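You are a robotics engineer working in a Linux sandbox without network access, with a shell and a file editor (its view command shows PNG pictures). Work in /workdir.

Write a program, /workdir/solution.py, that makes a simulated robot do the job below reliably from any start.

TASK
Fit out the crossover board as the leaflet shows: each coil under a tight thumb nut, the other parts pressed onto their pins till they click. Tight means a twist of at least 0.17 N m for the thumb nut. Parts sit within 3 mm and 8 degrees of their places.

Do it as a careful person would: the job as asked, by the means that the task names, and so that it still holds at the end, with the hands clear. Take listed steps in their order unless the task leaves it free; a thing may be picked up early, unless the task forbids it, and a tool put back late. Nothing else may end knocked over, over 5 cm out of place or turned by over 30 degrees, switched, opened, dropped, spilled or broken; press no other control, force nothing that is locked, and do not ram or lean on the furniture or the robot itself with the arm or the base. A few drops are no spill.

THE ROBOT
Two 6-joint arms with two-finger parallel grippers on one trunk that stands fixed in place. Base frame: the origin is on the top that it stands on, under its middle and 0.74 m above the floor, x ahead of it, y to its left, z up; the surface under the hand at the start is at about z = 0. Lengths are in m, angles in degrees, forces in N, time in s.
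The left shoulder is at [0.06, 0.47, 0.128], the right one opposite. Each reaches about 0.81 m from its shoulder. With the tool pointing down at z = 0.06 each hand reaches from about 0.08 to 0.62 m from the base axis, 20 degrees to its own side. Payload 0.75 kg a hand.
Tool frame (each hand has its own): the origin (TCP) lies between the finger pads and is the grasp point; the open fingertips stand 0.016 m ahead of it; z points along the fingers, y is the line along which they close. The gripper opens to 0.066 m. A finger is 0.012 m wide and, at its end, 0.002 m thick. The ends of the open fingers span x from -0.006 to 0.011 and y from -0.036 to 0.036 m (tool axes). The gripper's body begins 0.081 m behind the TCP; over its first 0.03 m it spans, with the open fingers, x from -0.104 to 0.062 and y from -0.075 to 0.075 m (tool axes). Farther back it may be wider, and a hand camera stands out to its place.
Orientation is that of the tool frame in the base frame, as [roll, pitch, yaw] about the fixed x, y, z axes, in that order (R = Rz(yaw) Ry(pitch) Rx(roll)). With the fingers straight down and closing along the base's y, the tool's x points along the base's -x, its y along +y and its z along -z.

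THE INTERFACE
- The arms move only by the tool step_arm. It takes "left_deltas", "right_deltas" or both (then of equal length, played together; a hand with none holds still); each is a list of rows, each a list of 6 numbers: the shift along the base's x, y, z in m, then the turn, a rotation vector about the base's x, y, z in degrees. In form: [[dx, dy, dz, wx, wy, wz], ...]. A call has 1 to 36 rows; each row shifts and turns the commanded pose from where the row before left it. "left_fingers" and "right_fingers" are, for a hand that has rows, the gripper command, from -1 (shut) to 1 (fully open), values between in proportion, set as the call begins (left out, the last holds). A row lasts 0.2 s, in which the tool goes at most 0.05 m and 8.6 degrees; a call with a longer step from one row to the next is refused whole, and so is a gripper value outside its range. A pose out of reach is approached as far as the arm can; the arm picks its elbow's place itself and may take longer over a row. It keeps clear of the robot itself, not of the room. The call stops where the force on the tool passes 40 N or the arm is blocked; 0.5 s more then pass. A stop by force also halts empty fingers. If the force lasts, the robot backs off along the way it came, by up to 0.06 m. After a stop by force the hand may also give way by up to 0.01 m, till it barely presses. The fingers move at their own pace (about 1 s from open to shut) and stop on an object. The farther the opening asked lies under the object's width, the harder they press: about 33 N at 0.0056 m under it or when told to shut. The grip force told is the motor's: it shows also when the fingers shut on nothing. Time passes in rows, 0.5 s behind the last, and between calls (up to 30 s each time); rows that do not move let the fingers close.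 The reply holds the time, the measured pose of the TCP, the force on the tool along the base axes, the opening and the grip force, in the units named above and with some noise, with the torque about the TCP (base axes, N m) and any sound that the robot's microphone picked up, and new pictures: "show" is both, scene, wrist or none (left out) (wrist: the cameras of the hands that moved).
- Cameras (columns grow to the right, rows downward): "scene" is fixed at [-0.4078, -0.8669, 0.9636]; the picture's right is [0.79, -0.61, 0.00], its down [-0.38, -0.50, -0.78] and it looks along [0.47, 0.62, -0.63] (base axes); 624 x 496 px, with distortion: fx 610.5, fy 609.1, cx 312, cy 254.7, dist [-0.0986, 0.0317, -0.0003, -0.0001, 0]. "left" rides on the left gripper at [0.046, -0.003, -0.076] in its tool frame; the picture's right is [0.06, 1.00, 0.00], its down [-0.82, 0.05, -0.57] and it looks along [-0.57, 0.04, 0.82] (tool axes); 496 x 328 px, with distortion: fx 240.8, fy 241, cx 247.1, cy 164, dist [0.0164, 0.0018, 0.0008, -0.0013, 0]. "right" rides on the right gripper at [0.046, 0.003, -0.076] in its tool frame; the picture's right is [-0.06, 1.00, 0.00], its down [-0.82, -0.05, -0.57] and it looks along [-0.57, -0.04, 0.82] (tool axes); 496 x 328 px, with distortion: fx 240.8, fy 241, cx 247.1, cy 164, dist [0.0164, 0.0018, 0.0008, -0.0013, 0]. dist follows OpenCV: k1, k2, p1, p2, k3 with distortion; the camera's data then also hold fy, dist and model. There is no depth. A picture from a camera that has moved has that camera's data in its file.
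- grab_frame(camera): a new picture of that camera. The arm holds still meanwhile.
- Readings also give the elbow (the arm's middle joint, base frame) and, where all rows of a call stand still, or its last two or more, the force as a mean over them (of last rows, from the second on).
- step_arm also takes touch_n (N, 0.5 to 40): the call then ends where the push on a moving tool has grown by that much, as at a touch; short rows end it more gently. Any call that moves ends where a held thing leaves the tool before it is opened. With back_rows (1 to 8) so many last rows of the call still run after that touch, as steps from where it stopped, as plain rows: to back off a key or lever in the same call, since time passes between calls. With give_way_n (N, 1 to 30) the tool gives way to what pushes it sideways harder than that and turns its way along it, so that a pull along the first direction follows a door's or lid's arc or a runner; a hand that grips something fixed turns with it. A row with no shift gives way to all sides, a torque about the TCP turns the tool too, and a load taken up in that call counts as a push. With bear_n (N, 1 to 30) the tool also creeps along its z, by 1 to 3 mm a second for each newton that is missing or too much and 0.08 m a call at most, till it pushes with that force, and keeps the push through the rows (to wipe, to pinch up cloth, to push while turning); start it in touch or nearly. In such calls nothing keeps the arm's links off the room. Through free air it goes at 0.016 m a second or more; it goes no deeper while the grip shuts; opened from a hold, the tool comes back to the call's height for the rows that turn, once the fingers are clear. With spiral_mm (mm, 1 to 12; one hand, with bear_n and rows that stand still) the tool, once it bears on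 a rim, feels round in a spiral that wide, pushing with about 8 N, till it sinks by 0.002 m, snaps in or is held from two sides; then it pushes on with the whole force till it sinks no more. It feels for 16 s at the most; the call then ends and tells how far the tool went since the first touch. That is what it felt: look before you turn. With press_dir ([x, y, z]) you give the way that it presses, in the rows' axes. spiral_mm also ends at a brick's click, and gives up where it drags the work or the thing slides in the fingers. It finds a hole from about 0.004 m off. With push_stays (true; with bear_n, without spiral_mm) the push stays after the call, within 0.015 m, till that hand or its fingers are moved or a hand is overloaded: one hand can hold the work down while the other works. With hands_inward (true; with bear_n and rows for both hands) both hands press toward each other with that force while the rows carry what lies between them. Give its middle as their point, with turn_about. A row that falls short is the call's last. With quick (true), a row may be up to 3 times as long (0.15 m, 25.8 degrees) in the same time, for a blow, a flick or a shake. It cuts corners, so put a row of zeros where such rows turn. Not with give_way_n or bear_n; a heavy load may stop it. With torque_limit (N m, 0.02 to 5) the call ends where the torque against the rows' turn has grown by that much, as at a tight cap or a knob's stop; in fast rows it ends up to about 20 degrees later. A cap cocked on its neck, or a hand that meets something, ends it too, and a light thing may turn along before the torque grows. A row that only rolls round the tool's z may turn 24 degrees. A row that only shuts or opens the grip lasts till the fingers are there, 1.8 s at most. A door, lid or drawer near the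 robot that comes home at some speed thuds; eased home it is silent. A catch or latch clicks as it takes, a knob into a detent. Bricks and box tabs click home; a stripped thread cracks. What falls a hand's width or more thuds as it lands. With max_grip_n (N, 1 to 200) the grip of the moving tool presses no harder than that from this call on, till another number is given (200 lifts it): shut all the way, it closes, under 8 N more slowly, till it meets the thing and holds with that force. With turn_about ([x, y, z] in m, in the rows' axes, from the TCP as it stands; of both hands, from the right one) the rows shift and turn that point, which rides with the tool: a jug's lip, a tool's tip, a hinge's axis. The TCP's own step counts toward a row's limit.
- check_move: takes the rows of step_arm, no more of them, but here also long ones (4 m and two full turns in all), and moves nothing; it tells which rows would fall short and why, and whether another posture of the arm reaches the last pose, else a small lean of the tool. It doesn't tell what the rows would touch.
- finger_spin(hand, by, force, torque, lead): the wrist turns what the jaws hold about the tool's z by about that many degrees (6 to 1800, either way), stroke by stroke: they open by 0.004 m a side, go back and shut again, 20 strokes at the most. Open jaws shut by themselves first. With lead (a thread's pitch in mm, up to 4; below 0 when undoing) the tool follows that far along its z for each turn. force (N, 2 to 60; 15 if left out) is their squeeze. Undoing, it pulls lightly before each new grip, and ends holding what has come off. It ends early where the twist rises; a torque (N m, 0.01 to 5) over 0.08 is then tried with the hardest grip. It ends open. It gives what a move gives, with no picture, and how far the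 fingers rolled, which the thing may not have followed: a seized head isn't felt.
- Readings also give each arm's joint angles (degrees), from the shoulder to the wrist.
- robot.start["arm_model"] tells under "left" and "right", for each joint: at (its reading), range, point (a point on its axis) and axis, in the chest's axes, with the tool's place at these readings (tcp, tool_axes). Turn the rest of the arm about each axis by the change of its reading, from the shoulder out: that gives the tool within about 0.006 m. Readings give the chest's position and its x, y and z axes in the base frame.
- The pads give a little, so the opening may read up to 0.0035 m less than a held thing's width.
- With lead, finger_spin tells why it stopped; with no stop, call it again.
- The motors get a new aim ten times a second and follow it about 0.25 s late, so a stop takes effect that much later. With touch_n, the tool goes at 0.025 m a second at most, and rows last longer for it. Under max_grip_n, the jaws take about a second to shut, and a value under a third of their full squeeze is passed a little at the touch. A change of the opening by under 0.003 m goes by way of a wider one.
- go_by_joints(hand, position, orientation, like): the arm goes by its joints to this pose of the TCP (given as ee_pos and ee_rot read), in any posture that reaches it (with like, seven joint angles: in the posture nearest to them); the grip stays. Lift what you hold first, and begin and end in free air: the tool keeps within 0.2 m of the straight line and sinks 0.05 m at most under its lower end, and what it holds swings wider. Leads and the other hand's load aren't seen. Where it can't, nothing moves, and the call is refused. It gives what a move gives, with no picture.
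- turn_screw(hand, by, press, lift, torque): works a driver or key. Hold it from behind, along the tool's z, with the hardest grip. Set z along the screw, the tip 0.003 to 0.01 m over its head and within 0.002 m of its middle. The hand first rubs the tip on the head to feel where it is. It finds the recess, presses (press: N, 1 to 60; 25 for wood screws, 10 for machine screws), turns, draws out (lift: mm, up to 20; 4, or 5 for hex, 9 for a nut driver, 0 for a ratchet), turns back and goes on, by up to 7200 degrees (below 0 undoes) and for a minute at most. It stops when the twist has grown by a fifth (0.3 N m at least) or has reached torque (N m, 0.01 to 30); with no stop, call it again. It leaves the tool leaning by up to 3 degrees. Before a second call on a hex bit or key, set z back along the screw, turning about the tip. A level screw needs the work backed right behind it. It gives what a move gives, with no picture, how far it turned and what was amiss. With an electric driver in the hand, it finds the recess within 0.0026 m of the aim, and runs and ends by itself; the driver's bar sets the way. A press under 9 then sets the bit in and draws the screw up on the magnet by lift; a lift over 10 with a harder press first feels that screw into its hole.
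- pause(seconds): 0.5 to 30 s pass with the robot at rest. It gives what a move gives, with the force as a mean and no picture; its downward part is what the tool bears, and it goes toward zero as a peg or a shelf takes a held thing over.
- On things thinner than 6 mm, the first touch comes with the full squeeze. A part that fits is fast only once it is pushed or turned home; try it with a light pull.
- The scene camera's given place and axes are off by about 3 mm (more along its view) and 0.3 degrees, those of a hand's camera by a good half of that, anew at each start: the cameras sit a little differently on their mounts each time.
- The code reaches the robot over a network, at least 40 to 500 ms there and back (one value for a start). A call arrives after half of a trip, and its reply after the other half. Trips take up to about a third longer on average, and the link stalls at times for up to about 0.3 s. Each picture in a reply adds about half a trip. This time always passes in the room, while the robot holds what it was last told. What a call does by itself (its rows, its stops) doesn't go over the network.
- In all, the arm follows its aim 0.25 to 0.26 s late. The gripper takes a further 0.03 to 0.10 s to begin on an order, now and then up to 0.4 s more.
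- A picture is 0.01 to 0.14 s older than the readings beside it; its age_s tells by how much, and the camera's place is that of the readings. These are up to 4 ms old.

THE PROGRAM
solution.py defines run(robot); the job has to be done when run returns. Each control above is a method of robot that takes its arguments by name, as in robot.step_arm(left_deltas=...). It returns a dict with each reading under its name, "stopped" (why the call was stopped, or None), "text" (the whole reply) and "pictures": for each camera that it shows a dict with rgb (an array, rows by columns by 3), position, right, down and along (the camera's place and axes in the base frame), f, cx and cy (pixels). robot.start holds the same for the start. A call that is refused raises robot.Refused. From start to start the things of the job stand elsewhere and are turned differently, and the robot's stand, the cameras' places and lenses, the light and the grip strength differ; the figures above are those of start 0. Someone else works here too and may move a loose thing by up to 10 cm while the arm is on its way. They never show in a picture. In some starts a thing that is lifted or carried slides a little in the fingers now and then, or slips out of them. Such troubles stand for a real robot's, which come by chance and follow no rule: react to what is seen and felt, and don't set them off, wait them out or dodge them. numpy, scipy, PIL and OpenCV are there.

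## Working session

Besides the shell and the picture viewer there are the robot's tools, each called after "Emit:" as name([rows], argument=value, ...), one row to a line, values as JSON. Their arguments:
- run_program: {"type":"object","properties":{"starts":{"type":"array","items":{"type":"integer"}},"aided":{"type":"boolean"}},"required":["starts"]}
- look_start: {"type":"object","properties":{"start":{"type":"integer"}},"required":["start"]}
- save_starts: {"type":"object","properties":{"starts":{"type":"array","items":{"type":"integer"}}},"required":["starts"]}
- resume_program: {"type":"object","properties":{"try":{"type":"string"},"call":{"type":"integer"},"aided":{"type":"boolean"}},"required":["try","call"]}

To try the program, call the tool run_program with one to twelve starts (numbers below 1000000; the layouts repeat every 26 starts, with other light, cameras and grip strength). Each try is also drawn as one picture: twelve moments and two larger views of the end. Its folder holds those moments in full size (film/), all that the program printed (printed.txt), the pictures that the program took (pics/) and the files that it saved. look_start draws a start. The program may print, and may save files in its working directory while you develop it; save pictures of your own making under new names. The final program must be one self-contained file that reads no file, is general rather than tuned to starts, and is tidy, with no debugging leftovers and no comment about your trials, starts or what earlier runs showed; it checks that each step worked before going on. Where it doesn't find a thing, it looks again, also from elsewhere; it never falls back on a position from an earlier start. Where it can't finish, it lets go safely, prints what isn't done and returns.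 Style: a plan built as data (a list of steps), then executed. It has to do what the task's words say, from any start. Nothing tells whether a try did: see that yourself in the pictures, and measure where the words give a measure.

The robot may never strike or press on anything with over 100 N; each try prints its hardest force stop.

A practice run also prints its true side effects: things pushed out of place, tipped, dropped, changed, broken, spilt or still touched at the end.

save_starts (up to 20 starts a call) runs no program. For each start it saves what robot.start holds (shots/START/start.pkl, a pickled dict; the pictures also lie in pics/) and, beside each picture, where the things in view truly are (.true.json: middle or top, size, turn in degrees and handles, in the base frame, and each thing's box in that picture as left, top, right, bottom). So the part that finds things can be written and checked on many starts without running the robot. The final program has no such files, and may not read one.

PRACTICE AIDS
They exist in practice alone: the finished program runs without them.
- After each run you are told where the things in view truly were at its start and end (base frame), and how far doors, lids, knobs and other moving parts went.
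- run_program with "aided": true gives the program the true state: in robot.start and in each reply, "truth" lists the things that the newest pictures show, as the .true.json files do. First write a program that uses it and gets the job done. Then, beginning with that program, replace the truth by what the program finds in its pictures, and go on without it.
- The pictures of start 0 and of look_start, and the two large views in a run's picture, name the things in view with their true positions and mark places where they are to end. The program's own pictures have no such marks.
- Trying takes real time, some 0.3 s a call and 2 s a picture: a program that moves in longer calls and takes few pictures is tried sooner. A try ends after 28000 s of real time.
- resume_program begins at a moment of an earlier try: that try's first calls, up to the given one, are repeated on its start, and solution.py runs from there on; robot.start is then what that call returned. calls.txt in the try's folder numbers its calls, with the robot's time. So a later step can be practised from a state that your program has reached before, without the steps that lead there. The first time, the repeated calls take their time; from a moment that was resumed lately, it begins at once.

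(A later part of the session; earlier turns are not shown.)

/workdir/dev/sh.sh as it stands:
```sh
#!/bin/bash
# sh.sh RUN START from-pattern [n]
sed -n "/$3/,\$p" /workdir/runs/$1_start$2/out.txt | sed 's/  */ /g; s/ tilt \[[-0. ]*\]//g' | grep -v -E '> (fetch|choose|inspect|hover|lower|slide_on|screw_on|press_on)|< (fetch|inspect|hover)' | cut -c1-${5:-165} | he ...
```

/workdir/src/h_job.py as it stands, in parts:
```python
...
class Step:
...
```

Emit:
run_program(starts=[0,1,2,3,4,5,6,7])

```text
start 0: the program ran to its end; ended at 1797 s after 657 calls; force stops 0; side effects: none; picture: runs/019_start0/film.png
truly, at the start (base frame, m): large coil middle [0.478, 0.372, 0.014], turned 171.0 degrees; small coil middle [0.273, 0.169, 0.008], turned 30.0 degrees; thumb nut middle [0.322, 0.127, 0.007], turned -179.0 degrees; thumb nut middle [0.329, 0.231, 0.007], turned 107.0 degrees; thumb nut middle [0.136, 0.042, 0.007], turned 28.0 degrees; blue capacitor middle [0.089, -0.007, 0.024], turned -176.0 degrees; black capacitor middle [0.232, -0.358, 0.018], turned -144.0 degrees; yellow capacitor middle [0.145, -0.325, 0.014], turned -70.0 degrees; red capacitor middle [0.465, -0.268, 0.012], turned -37.0 degrees; tweeter fuse middle [0.397, -0.231, 0.012], turned -123.0 degrees; cement resistor middle [0.445, -0.361, 0.017], turned 56.0 degrees; cement resistor middle [0.192, -0.251, 0.017], turned -136.0 degrees; terminal strip middle [0.103, -0.072, 0.01], turned 128.0 degrees; terminal strip middle [0.303, -0.299, 0.01], turned -91.0 degrees; leaflet middle [0.542, -0.012, 0.133], turned -90.0 degrees
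truly, at the end (base frame, m): large coil middle [0.312, 0.059, 0.036], turned 152.0 degrees; medium coil middle [0.312, -0.019, 0.033], turned 19.0 degrees; small coil middle [0.312, -0.081, 0.03], turned 3.0 degrees; thumb nut middle [0.312, -0.082, 0.044], turned -163.0 degrees; thumb nut middle [0.312, -0.018, 0.05], turned 34.0 degrees; thumb nut middle [0.312, 0.058, 0.056], turned 27.0 degrees; blue capacitor middle [0.25, 0.065, 0.046], turned -90.0 degrees; black capacitor middle [0.25, 0.012, 0.04], turned -90.0 degrees; yellow capacitor middle [0.25, -0.045, 0.036], turned -91.0 degrees; red capacitor middle [0.25, -0.102, 0.034], turned 90.0 degrees; tweeter fuse middle [0.25, -0.16, 0.034], turned -90.0 degrees; cement resistor middle [0.312, -0.174, 0.039], turned 89.0 degrees; cement resistor middle [0.312, -0.13, 0.039], turned -90.0 degrees; terminal strip middle [0.204, -0.125, 0.032], turned -90.0 degrees; terminal strip middle [0.204, 0.025, 0.032], turned -90.0 degrees; cross screwdriver middle [0.36, 0.765, 0.015], turned 0.0 degrees
large coil for L1: the fingers missed it
large coil for L1: it was not where it had been
black capacitor for C2: it did not click
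terminal strip for IN: it did not click

start 1: the program ran to its end; ended at 2112 s after 914 calls; force stops 0; side effects: none; picture: runs/019_start1/film.png
truly, at the start (base frame, m): large coil middle [0.453, 0.388, 0.014], turned -175.0 degrees; medium coil middle [0.343, 0.29, 0.011], turned -58.0 degrees; small coil middle [0.212, 0.214, 0.008], turned 153.0 degrees; thumb nut middle [0.387, 0.215, 0.007], turned -163.0 degrees; thumb nut middle [0.452, 0.02, 0.007], turned 47.0 degrees; thumb nut middle [0.474, 0.288, 0.007], turned 55.0 degrees; blue capacitor middle [0.306, -0.231, 0.024], turned -38.0 degrees; black capacitor middle [0.136, -0.145, 0.018], turned -92.0 degrees; yellow capacitor middle [0.382, -0.274, 0.014], turned -72.0 degrees; red capacitor middle [0.364, -0.321, 0.012], turned 165.0 degrees; tweeter fuse middle [0.462, -0.193, 0.012], turned -30.0 degrees; cement resistor middle [0.451, -0.246, 0.017], turned -18.0 degrees; cement resistor middle [0.319, -0.334, 0.017], turned 75.0 degrees; terminal strip middle [0.447, -0.085, 0.01], turned 96.0 degrees; terminal strip middle [0.385, -0.4, 0.01], turned 134.0 degrees; leaflet middle [0.59, -0.075, 0.133], turned -91.0 degrees
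truly, at the end (base frame, m): large coil middle [0.362, 0.109, 0.036], turned 153.0 degrees; medium coil middle [0.363, 0.032, 0.033], turned -88.0 degrees; small coil middle [0.362, -0.032, 0.03], turned 133.0 degrees; thumb nut middle [0.362, 0.032, 0.05], turned 89.0 degrees; thumb nut middle [0.274, -0.03, 0.034], turned 80.0 degrees; thumb nut middle [0.362, 0.108, 0.056], turned 2.0 degrees; blue capacitor middle [0.3, 0.115, 0.046], turned -94.0 degrees; black capacitor middle [0.3, 0.062, 0.04], turned -82.0 degrees; yellow capacitor middle [0.3, 0.005, 0.036], turned -90.0 degrees; red capacitor middle [0.3, -0.052, 0.034], turned 90.0 degrees; tweeter fuse middle [0.3, -0.11, 0.034], turned -90.0 degrees; cement resistor middle [0.362, -0.08, 0.039], turned -90.0 degrees; cement resistor middle [0.362, -0.124, 0.039], turned 89.0 degrees; terminal strip middle [0.254, -0.075, 0.032], turned 90.0 degrees; terminal strip middle [0.254, 0.075, 0.032], turned 90.0 degrees; screw block middle [0.24, 0.815, 0.009], turned -90.0 degrees
large coil for L1: the fingers missed it
large coil for L1: it was not where it had been
small coil for L3: stopped in row 8 (left hand): the held thing left the tool; the commanded pose is now the measured one
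thumb nut for L3: stopped in row 8 (right hand): the held thing left the tool; the commanded pose is now the measured one
thumb nut for L3: the fingers missed it
thumb nut for L3: it was not where it had been
thumb nut for L3: it was not where it had been
thumb nut for L3: it was not found
thumb nut for L3: it is not on its stud
thumb nut for L3: it is not on its stud
thumb nut for L3: it is not on its stud
thumb nut for L3: it is not on its stud
thumb nut for L3: it is not on its stud
black capacitor for C2: it did not click
black capacitor for C2: it did not click
black capacitor for C2: it did not click
terminal strip for OUT: it did not click

start 2: the program ran to its end; ended at 1725 s after 633 calls; force stops 0; side effects: none; picture: runs/019_start2/film.png
truly, at the start (base frame, m): large coil middle [0.464, 0.031, 0.014], turned 85.0 degrees; medium coil middle [0.429, 0.286, 0.011], turned -11.0 degrees; small coil middle [0.225, 0.309, 0.008], turned 136.0 degrees; thumb nut middle [0.444, 0.446, 0.007], turned 132.0 degrees; thumb nut middle [0.361, 0.23, 0.007], turned -90.0 degrees; thumb nut middle [0.453, 0.126, 0.007], turned 62.0 degrees; blue capacitor middle [0.505, -0.381, 0.024], turned -35.0 degrees; black capacitor middle [0.42, -0.25, 0.018], turned 55.0 degrees; yellow capacitor middle [0.347, -0.28, 0.014], turned -61.0 degrees; red capacitor middle [0.366, -0.209, 0.012], turned -164.0 degrees; tweeter fuse middle [0.54, -0.267, 0.012], turned 1.0 degrees; cement resistor middle [0.493, -0.102, 0.017], turned -149.0 degrees; cement resistor middle [0.498, -0.143, 0.017], turned -168.0 degrees; terminal strip middle [0.305, -0.403, 0.01], turned 2.0 degrees; terminal strip middle [0.206, -0.493, 0.01], turned -32.0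 degrees; leaflet middle [0.627, 0.02, 0.133], turned -89.0 degrees
truly, at the end (base frame, m): large coil middle [0.362, 0.109, 0.036], turned 55.0 degrees; medium coil middle [0.362, 0.031, 0.033], turned -42.0 degrees; small coil middle [0.362, -0.033, 0.03], turned 100.0 degrees; thumb nut middle [0.362, -0.032, 0.044], turned 17.0 degrees; thumb nut middle [0.362, 0.108, 0.056], turned -161.0 degrees; thumb nut middle [0.362, 0.032, 0.05], turned 13.0 degrees; blue capacitor middle [0.3, 0.115, 0.046], turned -91.0 degrees; black capacitor middle [0.3, 0.062, 0.04], turned 97.0 degrees; yellow capacitor middle [0.3, 0.005, 0.036], turned -90.0 degrees; red capacitor middle [0.3, -0.052, 0.034], turned -91.0 degrees; tweeter fuse middle [0.3, -0.11, 0.034], turned 90.0 degrees; cement resistor middle [0.362, -0.124, 0.039], turned -92.0 degrees; cement resistor middle [0.362, -0.08, 0.039], turned 90.0 degrees; terminal strip middle [0.254, 0.075, 0.032], turned -90.0 degrees; terminal strip middle [0.254, -0.075, 0.032], turned 90.0 degrees; screw block middle [0.24, 0.815, 0.009], turned -90.0 degrees

start 3: the program ran to its end; ended at 2496 s after 1033 calls; force stops 0; side effects: none; picture: runs/019_start3/film.png
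truly, at the start (base frame, m): large coil middle [0.148, 0.021, 0.014], turned 166.0 degrees; medium coil middle [0.402, 0.391, 0.011], turned -10.0 degrees; small coil middle [0.368, 0.28, 0.008], turned 170.0 degrees; thumb nut middle [0.437, 0.173, 0.007], turned 4.0 degrees; thumb nut middle [0.322, 0.477, 0.007], turned 70.0 degrees; thumb nut middle [0.165, 0.253, 0.007], turned -73.0 degrees; blue capacitor middle [0.403, -0.326, 0.024], turned 28.0 degrees; black capacitor middle [0.482, -0.125, 0.018], turned -162.0 degrees; yellow capacitor middle [0.059, -0.115, 0.014], turned -141.0 degrees; red capacitor middle [0.311, -0.273, 0.012], turned 27.0 degrees; tweeter fuse middle [0.449, 0.064, 0.012], turned 110.0 degrees; cement resistor middle [0.482, -0.323, 0.017], turned -81.0 degrees; cement resistor middle [0.407, -0.196, 0.017], turned -176.0 degrees; terminal strip middle [0.47, -0.06, 0.01], turned 9.0 degrees; terminal strip middle [0.366, -0.436, 0.01], turned -82.0 degrees; leaflet middle [0.625, -0.016, 0.133], turned -92.0 degrees
truly, at the end (base frame, m): large coil middle [0.362, 0.107, 0.036], turned -161.0 degrees; medium coil middle [0.363, 0.031, 0.033], turned -38.0 degrees; small coil middle [0.363, -0.032, 0.03], turned 147.0 degrees; thumb nut middle [0.362, 0.032, 0.05], turned -69.0 degrees; thumb nut middle [0.362, 0.108, 0.056], turned -26.0 degrees; blue capacitor middle [0.3, 0.115, 0.046], turned 90.0 degrees; black capacitor middle [0.3, 0.062, 0.04], turned 89.0 degrees; yellow capacitor middle [0.3, 0.005, 0.037], turned -90.0 degrees; red capacitor middle [0.3, -0.052, 0.034], turned 90.0 degrees; tweeter fuse middle [0.3, -0.11, 0.034], turned 90.0 degrees; cement resistor middle [0.362, -0.124, 0.039], turned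 -90.0 degrees; cement resistor middle [0.362, -0.08, 0.039], turned -90.0 degrees; terminal strip middle [0.254, -0.075, 0.032], turned 90.0 degrees; terminal strip middle [0.254, 0.075, 0.032], turned -90.0 degrees
thumb nut for L3: it was not found
thumb nut for L3: it was not found
thumb nut for L3: it was not found
thumb nut for L3: it was not found
thumb nut for L3: it was not found
thumb nut for L3: it is not on its stud
thumb nut for L3: it is not on its stud
thumb nut for L3: it is not on its stud
thumb nut for L3: it is not on its stud
thumb nut for L3: it is not on its stud
black capacitor for C2: it did not click

start 4: the program ran to its end; ended at 2022 s after 729 calls; force stops 0; side effects: none; picture: runs/019_start4/film.png
truly, at the start (base frame, m): large coil middle [0.338, 0.281, 0.014], turned 144.0 degrees; medium coil middle [0.125, 0.148, 0.011], turned 143.0 degrees; small coil middle [0.123, 0.022, 0.008], turned 174.0 degrees; thumb nut middle [0.531, 0.378, 0.007], turned 92.0 degrees; thumb nut middle [0.437, 0.182, 0.007], turned 84.0 degrees; thumb nut middle [0.407, 0.064, 0.007], turned 171.0 degrees; blue capacitor middle [0.11, -0.337, 0.024], turned -160.0 degrees; yellow capacitor middle [0.444, -0.056, 0.014], turned 144.0 degrees; red capacitor middle [0.337, -0.448, 0.012], turned -10.0 degrees; tweeter fuse middle [0.128, -0.046, 0.012], turned 47.0 degrees; cement resistor middle [0.227, -0.253, 0.017], turned -55.0 degrees; cement resistor middle [0.544, -0.375, 0.017], turned -63.0 degrees; terminal strip middle [0.072, -0.227, 0.01], turned -9.0 degrees; terminal strip middle [0.3, -0.246, 0.01], turned 29.0 degrees; leaflet middle [0.579, -0.035, 0.133], turned -90.0 degrees
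truly, at the end (base frame, m): large coil middle [0.312, 0.107, 0.036], turned 118.0 degrees; medium coil middle [0.312, 0.033, 0.033], turned 176.0 degrees; small coil middle [0.312, -0.033, 0.03], turned 145.0 degrees; thumb nut middle [0.312, 0.108, 0.056], turned 36.0 degrees; thumb nut middle [0.312, 0.032, 0.05], turned 32.0 degrees; thumb nut middle [0.312, -0.032, 0.044], turned 105.0 degrees; blue capacitor middle [0.25, 0.115, 0.046], turned -91.0 degrees; black capacitor middle [0.25, 0.062, 0.04], turned 90.0 degrees; yellow capacitor middle [0.25, 0.005, 0.036], turned 90.0 degrees; red capacitor middle [0.25, -0.052, 0.034], turned 92.0 degrees; tweeter fuse middle [0.25, -0.11, 0.034], turned 90.0 degrees; cement resistor middle [0.312, -0.124, 0.039], turned -90.0 degrees; cement resistor middle [0.312, -0.08, 0.039], turned 91.0 degrees; terminal strip middle [0.13, -0.076, 0.01], turned -92.0 degrees; terminal strip middle [0.204, 0.075, 0.032], turned 90.0 degrees; screw block middle [0.19, 0.815, 0.009], turned -90.0 degrees
yellow capacitor for C3: it did not click
yellow capacitor for C3: it did not click
terminal strip for OUT: it did not click
terminal strip for OUT: it did not click
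terminal strip for OUT: it did not click
terminal strip for OUT: it did not click
terminal strip for OUT: it did not click

start 5: the program ran to its end; ended at 1508 s after 574 calls; force stops 0; side effects: none; picture: runs/019_start5/film.png
truly, at the start (base frame, m): large coil middle [0.168, 0.107, 0.014], turned -6.0 degrees; medium coil middle [0.469, 0.35, 0.011], turned 17.0 degrees; small coil middle [0.536, 0.321, 0.008], turned 151.0 degrees; thumb nut middle [0.464, 0.121, 0.007], turned -86.0 degrees; thumb nut middle [0.441, 0.214, 0.007], turned -157.0 degrees; thumb nut middle [0.412, 0.448, 0.007], turned 96.0 degrees; blue capacitor middle [0.111, -0.093, 0.024], turned 18.0 degrees; black capacitor middle [0.157, -0.057, 0.018], turned 72.0 degrees; yellow capacitor middle [0.426, -0.284, 0.014], turned 15.0 degrees; red capacitor middle [0.254, -0.382, 0.012], turned 154.0 degrees; tweeter fuse middle [0.31, -0.476, 0.012], turned -160.0 degrees; cement resistor middle [0.143, -0.349, 0.017], turned -151.0 degrees; cement resistor middle [0.291, -0.234, 0.017], turned -99.0 degrees; terminal strip middle [0.174, -0.108, 0.01], turned -81.0 degrees; terminal strip middle [0.461, -0.17, 0.01], turned 170.0 degrees; leaflet middle [0.623, 0.001, 0.133], turned -90.0 degrees
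truly, at the end (base frame, m): large coil middle [0.361, 0.109, 0.036], turned 24.0 degrees; medium coil middle [0.363, 0.031, 0.033], turned -13.0 degrees; small coil middle [0.362, -0.031, 0.03], turned 116.0 degrees; thumb nut middle [0.362, -0.032, 0.044], turned -130.0 degrees; thumb nut middle [0.362, 0.108, 0.056], turned 146.0 degrees; thumb nut middle [0.362, 0.032, 0.05], turned -9.0 degrees; blue capacitor middle [0.3, 0.115, 0.046], turned 88.0 degrees; black capacitor middle [0.3, 0.062, 0.04], turned 90.0 degrees; yellow capacitor middle [0.3, 0.005, 0.036], turned 90.0 degrees; red capacitor middle [0.3, -0.052, 0.034], turned -89.0 degrees; tweeter fuse middle [0.3, -0.11, 0.034], turned -90.0 degrees; cement resistor middle [0.362, -0.124, 0.039], turned -90.0 degrees; cement resistor middle [0.362, -0.08, 0.039], turned -90.0 degrees; terminal strip middle [0.254, 0.075, 0.032], turned 90.0 degrees; terminal strip middle [0.254, -0.075, 0.032], turned -90.0 degrees; screw block middle [0.24, 0.815, 0.009], turned -90.0 degrees
thumb nut for L2: the fingers missed it
thumb nut for L3: it was not where it had been

start 6: the program ran to its end; ended at 1525 s after 579 calls; force stops 0; side effects: none; picture: runs/019_start6/film.png
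truly, at the start (base frame, m): large coil middle [0.258, 0.317, 0.014], turned -115.0 degrees; medium coil middle [0.193, 0.397, 0.011], turned 134.0 degrees; small coil middle [0.413, 0.257, 0.008], turned 11.0 degrees; thumb nut middle [0.046, 0.186, 0.007], turned 119.0 degrees; thumb nut middle [0.423, 0.38, 0.007], turned -100.0 degrees; thumb nut middle [0.294, 0.393, 0.007], turned -138.0 degrees; blue capacitor middle [0.246, -0.249, 0.024], turned 25.0 degrees; black capacitor middle [0.397, -0.147, 0.018], turned 14.0 degrees; yellow capacitor middle [0.495, -0.295, 0.014], turned 105.0 degrees; red capacitor middle [0.385, -0.202, 0.012], turned -91.0 degrees; tweeter fuse middle [0.443, -0.07, 0.012], turned 111.0 degrees; cement resistor middle [0.449, -0.126, 0.017], turned -98.0 degrees; cement resistor middle [0.49, -0.176, 0.017], turned -137.0 degrees; terminal strip middle [0.441, -0.389, 0.01], turned -47.0 degrees; terminal strip middle [0.128, 0.0, 0.01], turned 73.0 degrees; leaflet middle [0.613, 0.093, 0.133], turned -95.0 degrees
truly, at the end (base frame, m): large coil middle [0.361, 0.158, 0.036], turned -146.0 degrees; medium coil middle [0.362, 0.082, 0.033], turned 103.0 degrees; small coil middle [0.362, 0.018, 0.03], turned -22.0 degrees; thumb nut middle [0.362, 0.158, 0.056], turned -159.0 degrees; blue capacitor middle [0.3, 0.165, 0.046], turned 90.0 degrees; black capacitor middle [0.3, 0.112, 0.04], turned 90.0 degrees; yellow capacitor middle [0.3, 0.055, 0.036], turned -90.0 degrees; red capacitor middle [0.3, -0.002, 0.034], turned -90.0 degrees; tweeter fuse middle [0.3, -0.06, 0.034], turned 90.0 degrees; cement resistor middle [0.362, -0.03, 0.039], turned -90.0 degrees; cement resistor middle [0.362, -0.074, 0.039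], turned -90.0 degrees; terminal strip middle [0.254, 0.125, 0.032], turned 90.0 degrees
black capacitor for C2: it did not click

start 7: the program ran to its end; ended at 1632 s after 651 calls; force stops 0; side effects: none; picture: runs/019_start7/film.png
truly, at the start (base frame, m): large coil middle [0.132, -0.058, 0.014], turned 51.0 degrees; medium coil middle [0.135, 0.301, 0.011], turned -145.0 degrees; small coil middle [0.28, 0.358, 0.008], turned -59.0 degrees; thumb nut middle [0.333, 0.213, 0.007], turned 178.0 degrees; thumb nut middle [0.478, 0.241, 0.007], turned -133.0 degrees; thumb nut middle [0.198, 0.454, 0.007], turned -94.0 degrees; blue capacitor middle [0.477, -0.134, 0.024], turned -144.0 degrees; black capacitor middle [0.184, -0.204, 0.018], turned 111.0 degrees; yellow capacitor middle [0.322, -0.249, 0.014], turned 65.0 degrees; red capacitor middle [0.47, 0.025, 0.012], turned 115.0 degrees; tweeter fuse middle [0.333, -0.301, 0.012], turned 27.0 degrees; cement resistor middle [0.235, -0.186, 0.017], turned 154.0 degrees; cement resistor middle [0.484, -0.299, 0.017], turned 123.0 degrees; terminal strip middle [0.151, -0.141, 0.01], turned -101.0 degrees; terminal strip middle [0.072, -0.206, 0.01], turned -37.0 degrees; leaflet middle [0.62, -0.077, 0.133], turned -87.0 degrees
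truly, at the end (base frame, m): large coil middle [0.362, 0.108, 0.036], turned 86.0 degrees; medium coil middle [0.361, 0.032, 0.033], turned -112.0 degrees; small coil middle [0.362, -0.031, 0.03], turned -84.0 degrees; thumb nut middle [0.362, 0.032, 0.05], turned 133.0 degrees; thumb nut middle [0.362, 0.108, 0.056], turned 155.0 degrees; thumb nut middle [0.362, -0.032, 0.044], turned -112.0 degrees; blue capacitor middle [0.3, 0.115, 0.046], turned -95.0 degrees; black capacitor middle [0.3, 0.062, 0.04], turned -82.0 degrees; yellow capacitor middle [0.3, 0.005, 0.036], turned 90.0 degrees; red capacitor middle [0.3, -0.052, 0.034], turned 90.0 degrees; tweeter fuse middle [0.3, -0.11, 0.034], turned 90.0 degrees; cement resistor middle [0.362, -0.124, 0.039], turned 90.0 degrees; cement resistor middle [0.362, -0.08, 0.039], turned -89.0 degrees; terminal strip middle [0.254, 0.075, 0.032], turned 89.0 degrees; terminal strip middle [0.254, -0.075, 0.032], turned -89.0 degrees; screw block middle [0.24, 0.815, 0.009], turned -90.0 degrees
black capacitor for C2: it did not click
```

```bash
cd /workdir; tail -n1 runs/019_start*/out.txt | grep cpu | tr '\n' ' '; dev/sh.sh 019 2 "> attempt" 75 175
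```

```text
1796.5  cpu 115.422914862 2111.9  cpu 135.87772571800002 1724.6  cpu 98.384119448 2495.6  cpu 145.227212432 2021.8  cpu 105.526320302 1508.3  cpu 92.588406752 1524.8  cpu 108.51669797299999 1632.4  cpu 106.92693122700001  156.8 > attempt Step(action='slide_on', name='large coil', place='L1')
 192.9 67. l 20 o66 [463.2 35.7 87.6] t [11.3 -9.2] h-39.3 F 10.1 -12.0 2.2 Tz 0.01 w66.0 0.1 
 192.9 68. look 30
 192.9 find_at 0.97 [465.5 32.3 -1.4] yaw 0.9 moved [ 0.6 0.6 -0.3]
 192.9 > grip G(left w52 c3.8) large coil@[465.5 32.3 -1.4] yaw 0.9
 196.0 69. l 8 o63 [460.3 35. 50.3] t [11.3 -9.4] h-39.3 F 8.8 -10.3 0.4 Tz -0.01 w62.8 0.0 
 197.9 70. l 5 [462.8 35.5 53.7] t [11.6 -9.2] h-39.3 F -5.2 6.0 -2.5 Tz -0.05 w62.8 0.0 
 197.9 settle [ 1.7 0.1 1.4 0. -0.2 0.2] -> [-0.7 -0.4 -2. -0.2 0.1 0.2] 1
 200.8 71. l 10 [461.5 35.8 27.5] t [11.5 -9.4] h-39.0 F -6.2 6.0 -1.9 Tz -0.03 w62.8 0.0 
 200.8 settle [ 0.6 -0.7 -0.4 0.1 0. -0.1] -> [ 0.6 -0.7 -0.4 0.1 0. -0.1] 0
 202.7 72. l 1 o0 [461.5 35.6 27.8] t [11.6 -9.3] h-39.1 F -5.7 5.9 -1.0 Tz -0.04 w51.4 25.6 
 205.2 73. l 8 [460.5 37.2 50.7] t [11. -8.9] h-38.9 F 8.6 -10.6 -2.3 Tz -0.03 w51.4 25.7 
 205.2 > set_down left [258.6 0.7 22. ] yaw -30.0
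 209.0 74. l 14 [255.6 6.5 74. ] t [ 5. -14.] h-70.2 F -1.9 6.1 -3.9 Tz 0.01 w51.4 25.6 
 209.0 75. look 31
 209.0 in_hand [ 0.4 0.1 31.7] change [-2.2 0.1 2.2 -0.3 -4. 0.2]
 209.0 print 183 [-0.4 1. -0.6 -0.1 0.1 0. ]
 212.0 76. l 7 [257.6 5.2 61.1] t [ 5.3 -13.9] h-69.7 F -3.7 7.5 -3.6 Tz -0.03 w51.4 25.6 
 212.0 settle [-0.3 -0.6 -1.5 -0. 0. -0.3] -> [-0.3 -0.6 -1.5 -0. 0. -0.3] 0
 214.3 77. l 7 [257.5 4.1 50.3] t [ 5.1 -14. ] h-70.3 F -2.0 3.5 -3.8 Tz 0.05 w51.4 26.0 
 214.3 > release left
 216.2 78. l 5 o62 [258. 3.7 51.7] t [ 5.2 -14. ] h-70.3 F -1.2 3.3 -3.2 Tz 0.02 w62.4 0.1 
 219.2 79. l 10 [258.9 2.9 118.9] t [ 5.3 -14.4] h-70.3 F -1.2 0.0 -2.1 Tz 0.0 w62.4 0.1 
 223.4 80. l 10 o66 [259.5 -0.7 113.7] t [0.1 0.1] h-50.2 F -0.9 4.9 -4.2 Tz 0.0 w65.6 0.0 
 223.4 81. look 32
 223.4 find_at 0.97 [259.9 0.9 21.9] yaw -32.5 moved [ 0.6 1.6 -0.1]
 223.4 > grip G(left w52 c0.1) large coil@[259.9 0.9 21.9] yaw -32.5
 226.5 82. l 8 o63 [260.3 1.3 75.7] t [ 0. -0.] h-52.2 F -0.6 2.2 -2.0 Tz 0.0 w65.6 0.0 
 226.5 settle [-0.4 -0.3 -0.8 0. 0. -0.3] -> [-0.4 -0.3 -0.8 0. 0. -0.3] 0
 229.2 83. l 9 [260.7 -0.1 52.9] t [ 0.1 -0.3] h-52.6 F 3.6 -6.2 0.6 Tz 0.02 w65.6 0.1 
 231.2 84. l 5 [260.6 0.6 52.5] t [0.1 0. ] h-52.6 F 0.4 -0.9 -1.3 Tz -0.01 w65.6 0.1 
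 231.2 settle [-0.8 1. -2. 0.3 0.1 0.1] -> [-0.7 0.3 -1.6 -0. 0.1 0.1] 1
 233.2 85. l 1 o0 [260.5 -0.1 52.6] t [ 0.2 -0.3] h-52.7 F 3.4 -9.7 1.9 Tz 0.01 w50.0 25.5 
 235.8 86. l 8 [260.3 0.2 78.9] t [ 0.1 -0.1] h-52.7 F -3.1 4.4 -5.6 Tz 0.03 w50.0 26.3 
 239.0 87. l 11 [365.5 107.7 110.3] t [-0.1 0.1] h-50.1 F 3.3 -3.9 -3.6 Tz 0.01 w50.0 25.9 
 239.0 88. look 33
 239.0 in_hand [-1.5 0.1 32.8] change [-2.9 0.1 2.1 0. -3.7 0.1]
 239.0 print 152 [ 0.1 -0. -0.1 -0.2 0.1 0. ]
 241.8 89. l 6 [362.5 107.1 98.8] t [ 0.2 -0.2] h-50.4 F 4.5 -6.0 -2.7 Tz -0.03 w50.0 26.3 
 243.7 90. l 5 [363.4 108.4 99. ] t [ 0.2 -0. ] h-50.2 F -0.8 0.2 -3.7 Tz -0.04 w50.0 25.7 
 243.7 settle [ 0.8 1. -0.1 0.1 -0.1 0.2] -> [-0. -0.3 -0.3 -0.1 -0.1 0. ] 1
 246.2 91. l 7 [363.2 107.9 89.3] t [ 0.4 -0.2] h-50.2 F 2.1 -2.8 -0.5 Tz 0.02 w50.0 25.5 
 249.5 92. l 12 [361.8 109.3 52.6] t [ 0.3 -0.2] h-50.2 F -5.1 5.0 -4.7 Tz 0.02 w50.0 26.4 
 249.5 > leave_on left [362.6 108.7 22. ] yaw -30.0 L1
 249.5 > release left
 251.5 93. l 5 o61 [362. 108.6 53. ] t [ 0.4 -0.4] h-50.1 F 7.0 -9.5 -1.4 Tz -0.03 w61.2 0.0 
 254.2 94. l 9 [362.2 109.1 119.8] t [ 0.6 -0.5] h-50.1 F 2.4 -2.5 -0.8 Tz -0.01 w61.2 0.0 
 256.6 95. l 7 o66 [362.4 108.3 118.2] t [ 0.4 -0.4] h-50.1 F -3.9 5.6 -4.2 Tz -0.03 w66.0 0.1 
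 256.6 96. look 34
 256.6 find_at 0.97 [361.6 110.6 22.1] yaw -32.0 moved [-1. 2. 0.1]
 256.6 > attempt Step(action='slide_on', name='medium coil', place='L2')
 261.5 97. l 12 o66 [428.4 287.9 81.3] t [ 0.2 -0.1] h-17.3 F 5.3 -2.7 -1.3 Tz -0.03 w66.0 0.0 
 261.5 98. look 35
 261.5 find_at 1.00 [427.6 287.8 -0.4] yaw 1.4 moved [-0.2 -0.2 -0.3]
 261.5 > grip G(left w40 c0.1) medium coil@[427.6 287.8 -0.4] yaw 1.4
 264.7 99. l 8 o51 [426.6 287. 47. ] t [ 0.1 -0.1] h-18.8 F -1.2 0.7 -0.7 Tz -0.01 w50.7 0.0 
 264.7 settle [ 1. 0.8 -0.4 0.1 0.1 0.2] -> [ 1. 0.8 -0.4 0.1 0.1 0.2] 0
 267.3 100. l 9 [427.7 287.6 23.7] t [ 0. -0.1] h-18.7 F 1.5 -0.1 -0.7 Tz 0.0 w50.7 0.0 
 267.3 settle [-0.2 0.2 -1.1 0.1 0. 0.1] -> [-0.2 0.2 -1.1 0.1 0. 0.1] 0
 268.8 101. l 1 o0 [427.7 287.5 23.8] t [ 0. -0.1] h-18.7 F 2.1 -0.9 0.0 Tz 0.02 w39.1 26.1 
 271.3 102. l 8 [427.2 287.8 53. ] t [-0.1 -0. ] h-18.7 F -1.3 0.6 -4.0 Tz -0.01 w39.1 26.0 
 275.1 103. l 14 [362. 31.7 100.2] t [-0.1 -0.3] h-50.4 F -1.7 1.4 -2.7 Tz 0.01 w39.1 25.9 
 275.1 104. look 36
 275.1 in_hand [-3.1 0.1 27.6] change [-3.3 0.1 3.4 0. -5.4 0.6]
 275.1 print 175 [-0. 0.3 -0.1 -0.1 0.1 -0. ]
 278.2 105. l 7 [362.7 33.8 86.3] t [0.1 0.2] h-50.0 F -4.3 7.8 -4.7 Tz -0.06 w39.1 25.7 
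 280.0 106. l 5 [363.3 32.8 87.7] t [0.1 0. ] h-50.0 F -4.0 6.7 -4.3 Tz -0.02 w39.1 26.3 
 280.0 settle [ 0.3 -1.2 0. -0.2 0. -0.1] -> [-0.3 -0.2 -1.4 0. 0.1 -0.1] 1
 282.3 107. l 7 [362.9 32. 73.5] t [-0. 0.] h-50.1 F 0.2 -1.6 -1.8 Tz -0.06 w39.1 26.0 
 285.2 108. l 10 [362.9 32.2 46.4] t [ 0.1 -0.3] h-50.2 F -1.4 2.1 -0.2 Tz 0.01 w39.1 25.9 
 285.2 > leave_on left [362.6 32.7 22. ] yaw -30.0 L2
 285.2 > release left
 287.1 109. l 5 o50 [362.9 31.7 46.6] t [ 0.2 -0.3] h-50.1 F -1.9 1.5 -1.6 Tz -0.01 w49.7 0.0 
 290.0 110. l 10 [363.1 30.9 116.5] t [ 0.2 -0.6] h-50.3 F 1.8 -1.6 -0.8 Tz 0.02 w49.7 0.1 
 292.4 111. l 7 o66 [362.3 33. 103. ] t [-0. -0.1] h-50.3 F -2.3 2.6 -2.9 Tz 0.03 w65.8 0.0 
```

View /workdir/runs/019_start2/film.png

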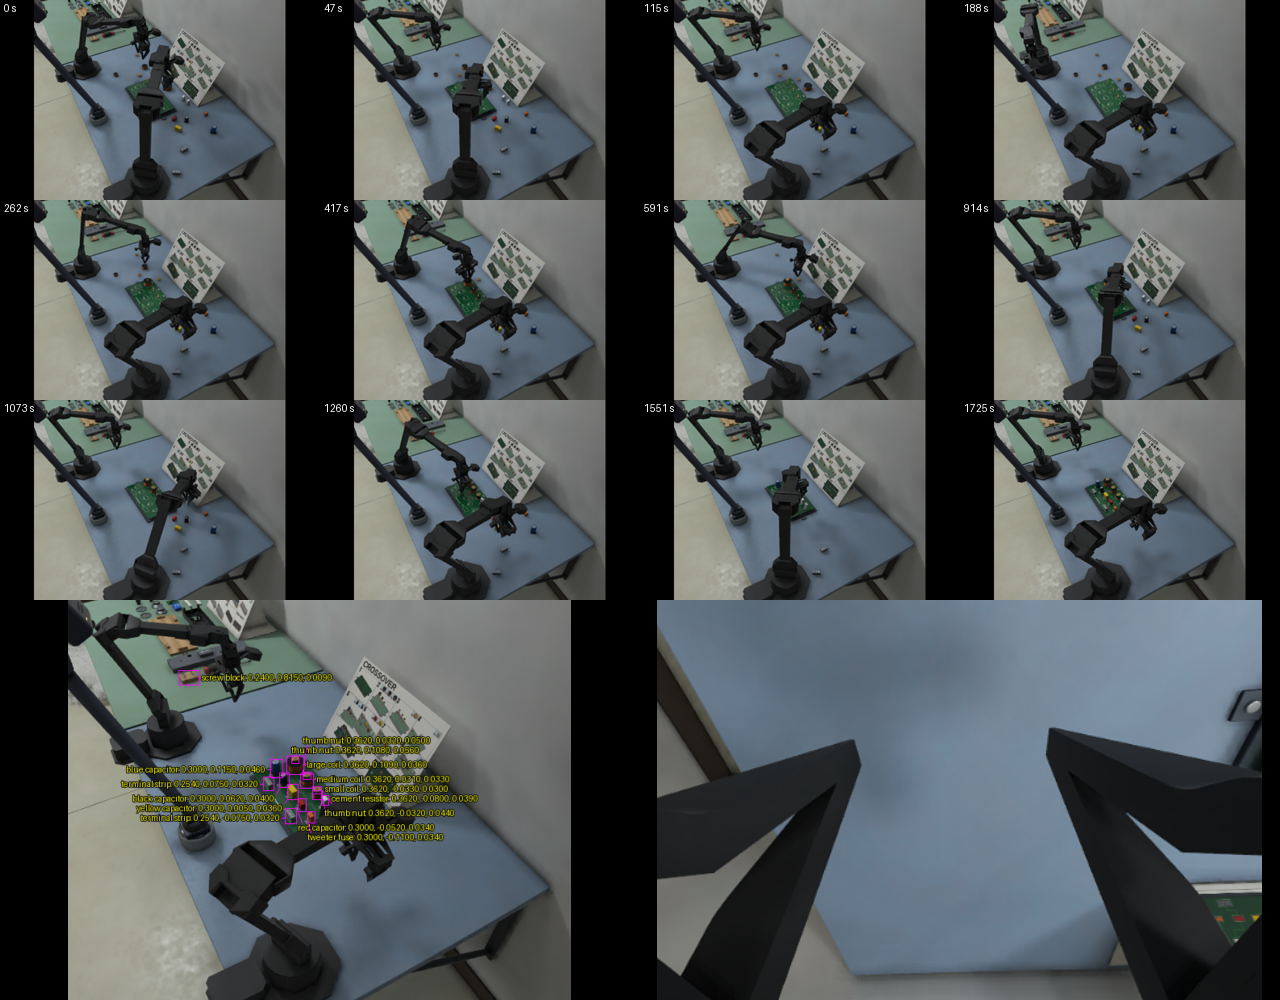

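```bash
cd /workdir && cat > dev/t_press.py <<'E'
import sys,re,pickle,glob
import numpy as np
run=sys.argv[1]
for s in sys.argv[2:]:
    L=open(f'/workdir/runs/{run}_start{s}/out.txt').read().split('\n')
    out=[];cur=None;goal=None
    for l in L:
        m=re.search(r"> press_on Step.*place='(\w+)'",l)
        if m: place=m.group(1)
        m=re.search(r"< hover \[(.*?)\]",l)
        if m: goal=np.array(m.group(1).split(),float); cur=None
        m=re.search(r"\d+\. (\w) \d+ \{'bear_n': (\d+)(.*?)\} +\[(.*?)\].* h(\S+) F (\S+ \S+ \S+) .*w(\S+)(.*)",l)
        if m and 'place' in dir():
            p=np.array(m.group(4).split(),float)-goal
            if cur is None: cur=[f'{s} {place:3s} {m.group(1)} xy{p[0]:+.1f}{p[1]:+.1f}']; out.append(cur)
            cur.append(f"{m.group(2)}:{p[2]:.1f}"+('*' if 'snap' in m.group(8) else '')+('(pop)' if 'pop' in m.group(8) else ''))
    for c in out: print(' '.join(c))
E
python3 dev/t_press.py 019 0 1 2 3 4 5 6 7 | pr -2 -t -w 150; grep -h "bear_n" runs/019_start4/out.txt | sed 's/.*w[0-9.]* [0-9.]* //' | sed 's/[0-9.]\+/N/g' | sort | uniq -c
```

```text
0 R1  r xy+0.0-1.2 11:0.5*						   4 C2	 r xy-1.0+1.2 11:5.0
0 R2  r xy+1.7+1.9 11:5.3						   4 C2	 r xy-1.0+0.5 11:-0.7*
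0 R2  r xy-0.3-0.2 11:-0.7*						   4 C1	 l xy+11.9+1.1 11:3.9 15:2.9 19:2.8 23:2.6 27:1.3
0 C2  r xy+2.9+2.7 11:6.0						   4 C1	 l xy-0.6-1.2 11:-2.4*
0 C2  r xy-2.6-1.1 11:5.8						   4 C4	 r xy-0.3+3.3 11:7.5
0 C2  r xy-0.1-0.5 11:0.1*						   4 C4	 r xy-0.7-1.1 11:2.0*
0 C1  l xy-8.1-2.9 11:5.8						   4 C3	 r xy+1.5+2.8 11:6.4
0 C1  l xy+0.0-0.5 11:-0.7*						   4 C3	 r xy+2.3+5.3 11:6.2
0 C4  r xy+0.2+0.8 11:0.7*						   4 C3	 l xy+1.8-1.4 11:6.2
0 C3  r xy-0.4-0.5 11:0.8*						   4 C3	 l xy+1.4-2.1 11:6.3
0 F1  r xy+0.1-0.7 11:0.1*						   4 C3	 l xy-7.8-2.7 11:6.3
0 IN  r xy-1.4+13.4 11:5.7						   4 C3	 l xy-0.3+0.6 11:0.6*
0 IN  r xy-3.1+13.5 11:5.3						   4 F1	 r xy-1.0+0.1 11:0.7*
0 IN  l xy+0.1+0.2 11:-0.5*						   4 IN	 r xy-1.2-0.6 11:0.5*
0 OUT r xy+0.4-1.0 11:0.6*						   4 OUT r xy+4.2-0.7 11:6.0
1 R1  r xy-0.8+0.1 11:0.0*						   4 OUT r xy+3.7-0.4 11:5.9
1 R2  r xy-0.8+1.2 11:1.3*						   4 OUT r xy+1.8+4.7 11:5.3
1 C2  l xy+6.1-9.8 11:1.7 15:1.7 19:1.7 23:1.6 27:1.4			   4 OUT r xy+1.1+4.7 11:5.5
1 C2  l xy+4.2-0.7 11:1.3 15:1.1 19:1.1 23:1.0 27:0.3			   4 OUT r xy+6.5-5.7 11:6.1
1 C2  l xy+5.9-10.0 11:2.1 15:1.9 19:1.9 23:1.5 27:1.2			   4 OUT r xy+1.3+3.9 11:5.2
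1 C2  l xy+3.8-0.2 11:0.7 15:0.4 19:0.4 23:0.3 27:-0.6			   4 OUT r xy+6.0-6.3 11:5.7
1 C2  l xy+5.2-8.9 11:1.5 15:1.4 19:1.3 23:1.2 27:1.1			   4 OUT r xy+1.8+3.6 11:5.2
1 C2  l xy-17.0-3.3 11:-1.8 15:-2.3 19:-2.3 23:-2.5 27:-2.3		   4 OUT r xy+0.6+12.6 11:5.9
1 C2  l xy+17.5-3.3 11:-0.5 15:-1.1 19:-1.1 23:-1.1 27:-2.3		   4 OUT r xy+1.1+12.8 11:5.9
1 C2  l xy+0.0+0.2 11:-2.8*						   5 R1	 r xy+0.2-0.3 11:-0.5*
1 C1  l xy+12.5-0.8 11:2.7 15:2.3 19:2.2 23:1.9 27:1.5			   5 R2	 r xy+0.3-2.1 11:0.5*
1 C1  l xy-0.9-3.3 11:1.1 15:0.7 19:0.6 23:-0.6 27:-3.6*		   5 C2	 l xy+0.3+0.1 11:-0.5*
1 C4  r xy+0.4-0.7 11:0.4*						   5 C1	 l xy+0.1+0.4 11:-1.4*
1 C3  r xy-0.5+0.7 11:-0.1*						   5 C4	 r xy+0.5-1.7 11:0.3*
1 F1  r xy-1.0-0.1 11:0.0*						   5 C3	 r xy+1.1-1.2 11:-1.0*
1 IN  l xy-0.8+0.2 11:0.1*						   5 F1	 r xy+0.9-1.2 11:-0.3*
1 OUT r xy+1.2+4.5 11:5.5						   5 IN	 l xy+0.4+0.2 11:-0.2*
1 OUT r xy-0.5+4.0 11:5.6						   5 OUT r xy+1.0-1.0 11:-0.6*
1 OUT r xy-0.6-0.1 11:1.4*						   6 R1	 r xy-0.7-0.2 11:1.4*
2 R1  r xy-1.6-0.9 11:-1.5*						   6 R2	 r xy-0.9-0.7 11:1.5*
2 R2  r xy-0.4+0.0 11:-0.2*						   6 C2	 l xy+3.8-7.7 11:2.1 15:1.7 19:1.7 23:1.3 27:1.1
2 C2  l xy+1.4-2.5 11:4.8						   6 C2	 l xy-12.4-2.1 11:2.7 15:-2.8 19:-2.7 23:-2.9 27:-3.5
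2 C2  l xy+0.5+0.1 11:-1.1*						   6 C2	 l xy-6.6+0.4 11:5.7
2 C1  l xy-8.3-2.8 11:5.9						   6 C2	 l xy+0.2+0.0 11:-0.6*
2 C1  l xy-1.1-0.5 11:-1.4*						   6 C1	 l xy+0.0+0.2 11:0.3*
2 C4  r xy-1.2-0.1 11:0.2*						   6 C4	 r xy-0.3-0.8 11:1.2*
2 C3  r xy-1.1-0.7 11:0.2*						   6 C3	 r xy-0.4+0.6 11:2.1*
2 F1  r xy-1.2+7.6 11:-0.4 15:-0.8 19:-0.8 23:-1.0 27:-1.2		   6 F1	 r xy-0.8+0.0 11:1.0*
2 F1  r xy-0.8+0.3 11:-0.9*						   6 IN	 l xy-0.4+0.3 11:0.2*
2 IN  l xy-0.9+0.3 11:-0.7*						   6 OUT r xy-1.3-0.7 11:2.4*
2 OUT r xy-1.2-0.5 11:0.6*						   7 R1	 r xy+0.2+1.0 11:1.5*
3 R1  r xy-0.1+0.1 11:-0.3*						   7 R2	 r xy-0.1+0.2 11:0.2*
3 R2  r xy-0.3+0.4 11:0.0*						   7 C2	 l xy+1.9-1.0 11:5.5
3 C2  l xy+3.1-2.1 11:5.9						   7 C2	 l xy-5.7-1.2 11:3.9 15:3.7 19:2.5 23:2.3 27:1.7
3 C2  l xy-12.2-2.2 11:1.0 15:0.5 19:0.3 23:-0.1 27:-0.1		   7 C2	 l xy+6.4-7.1 11:1.1 15:0.8 19:0.7 23:0.2 27:-1.6
3 C2  l xy+0.2+0.5 11:0.1*						   7 C2	 l xy+1.0+0.2 11:-4.2*
3 C1  l xy+0.0+0.6 11:-0.1*						   7 C1	 l xy+12.3+1.5 11:1.7 15:1.5 19:1.1 23:0.6 27:-1.5
3 C4  r xy-0.2-0.9 11:1.0*						   7 C1	 l xy+0.8-1.7 11:-5.4*
3 C3  r xy-0.1-0.2 11:0.6*						   7 C4	 r xy+0.0-0.8 11:1.5*
3 F1  r xy-0.5+0.0 11:0.3*						   7 C3	 r xy+0.0-0.7 11:0.5*
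3 IN  l xy+0.4+0.1 11:0.1*						   7 F1	 r xy-0.1-1.0 11:1.0*
3 OUT r xy-0.2-0.6 11:0.3*						   7 IN	 l xy+2.2-2.0 11:5.7
4 R1  r xy+0.1+1.7 11:8.0						   7 IN	 l xy+0.7+1.6 11:-0.4*
4 R1  r xy-1.1-0.8 11:1.9*						   7 OUT r xy+0.1-0.8 11:-0.5*
4 R2  r xy-1.1-0.9 11:0.8*
      4  
      1  ['the left tool went since the first touch: [-N, N, N]']
      2  ['the left tool went since the first touch: [N, N, -N]']
      1  ['the left tool went since the first touch: [N, N, N]']
      1  ['the right tool went since the first touch: [-N, -N, -N]']
      1  ['the right tool went since the first touch: [-N, -N, N]']
      2  ['the right tool went since the first touch: [-N, N, -N]']
      3  ['the right tool went since the first touch: [-N, N, N]']
      4  ['the right tool went since the first touch: [N, -N, -N]']
      3  ['the right tool went since the first touch: [N, N, -N]']
      1  ['the right tool went since the first touch: [N, N, N]']
      2 (left hand): it sank and bears again, or is held from two sides; the  ['the left tool went since the first touch: [-N, N, -N]', 'heard: snap']
      6 (right hand): it sank and bears again, or is held from two sides; the ['the right tool went since the first touch: [-N, -N, -N]', 'heard: snap']
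```

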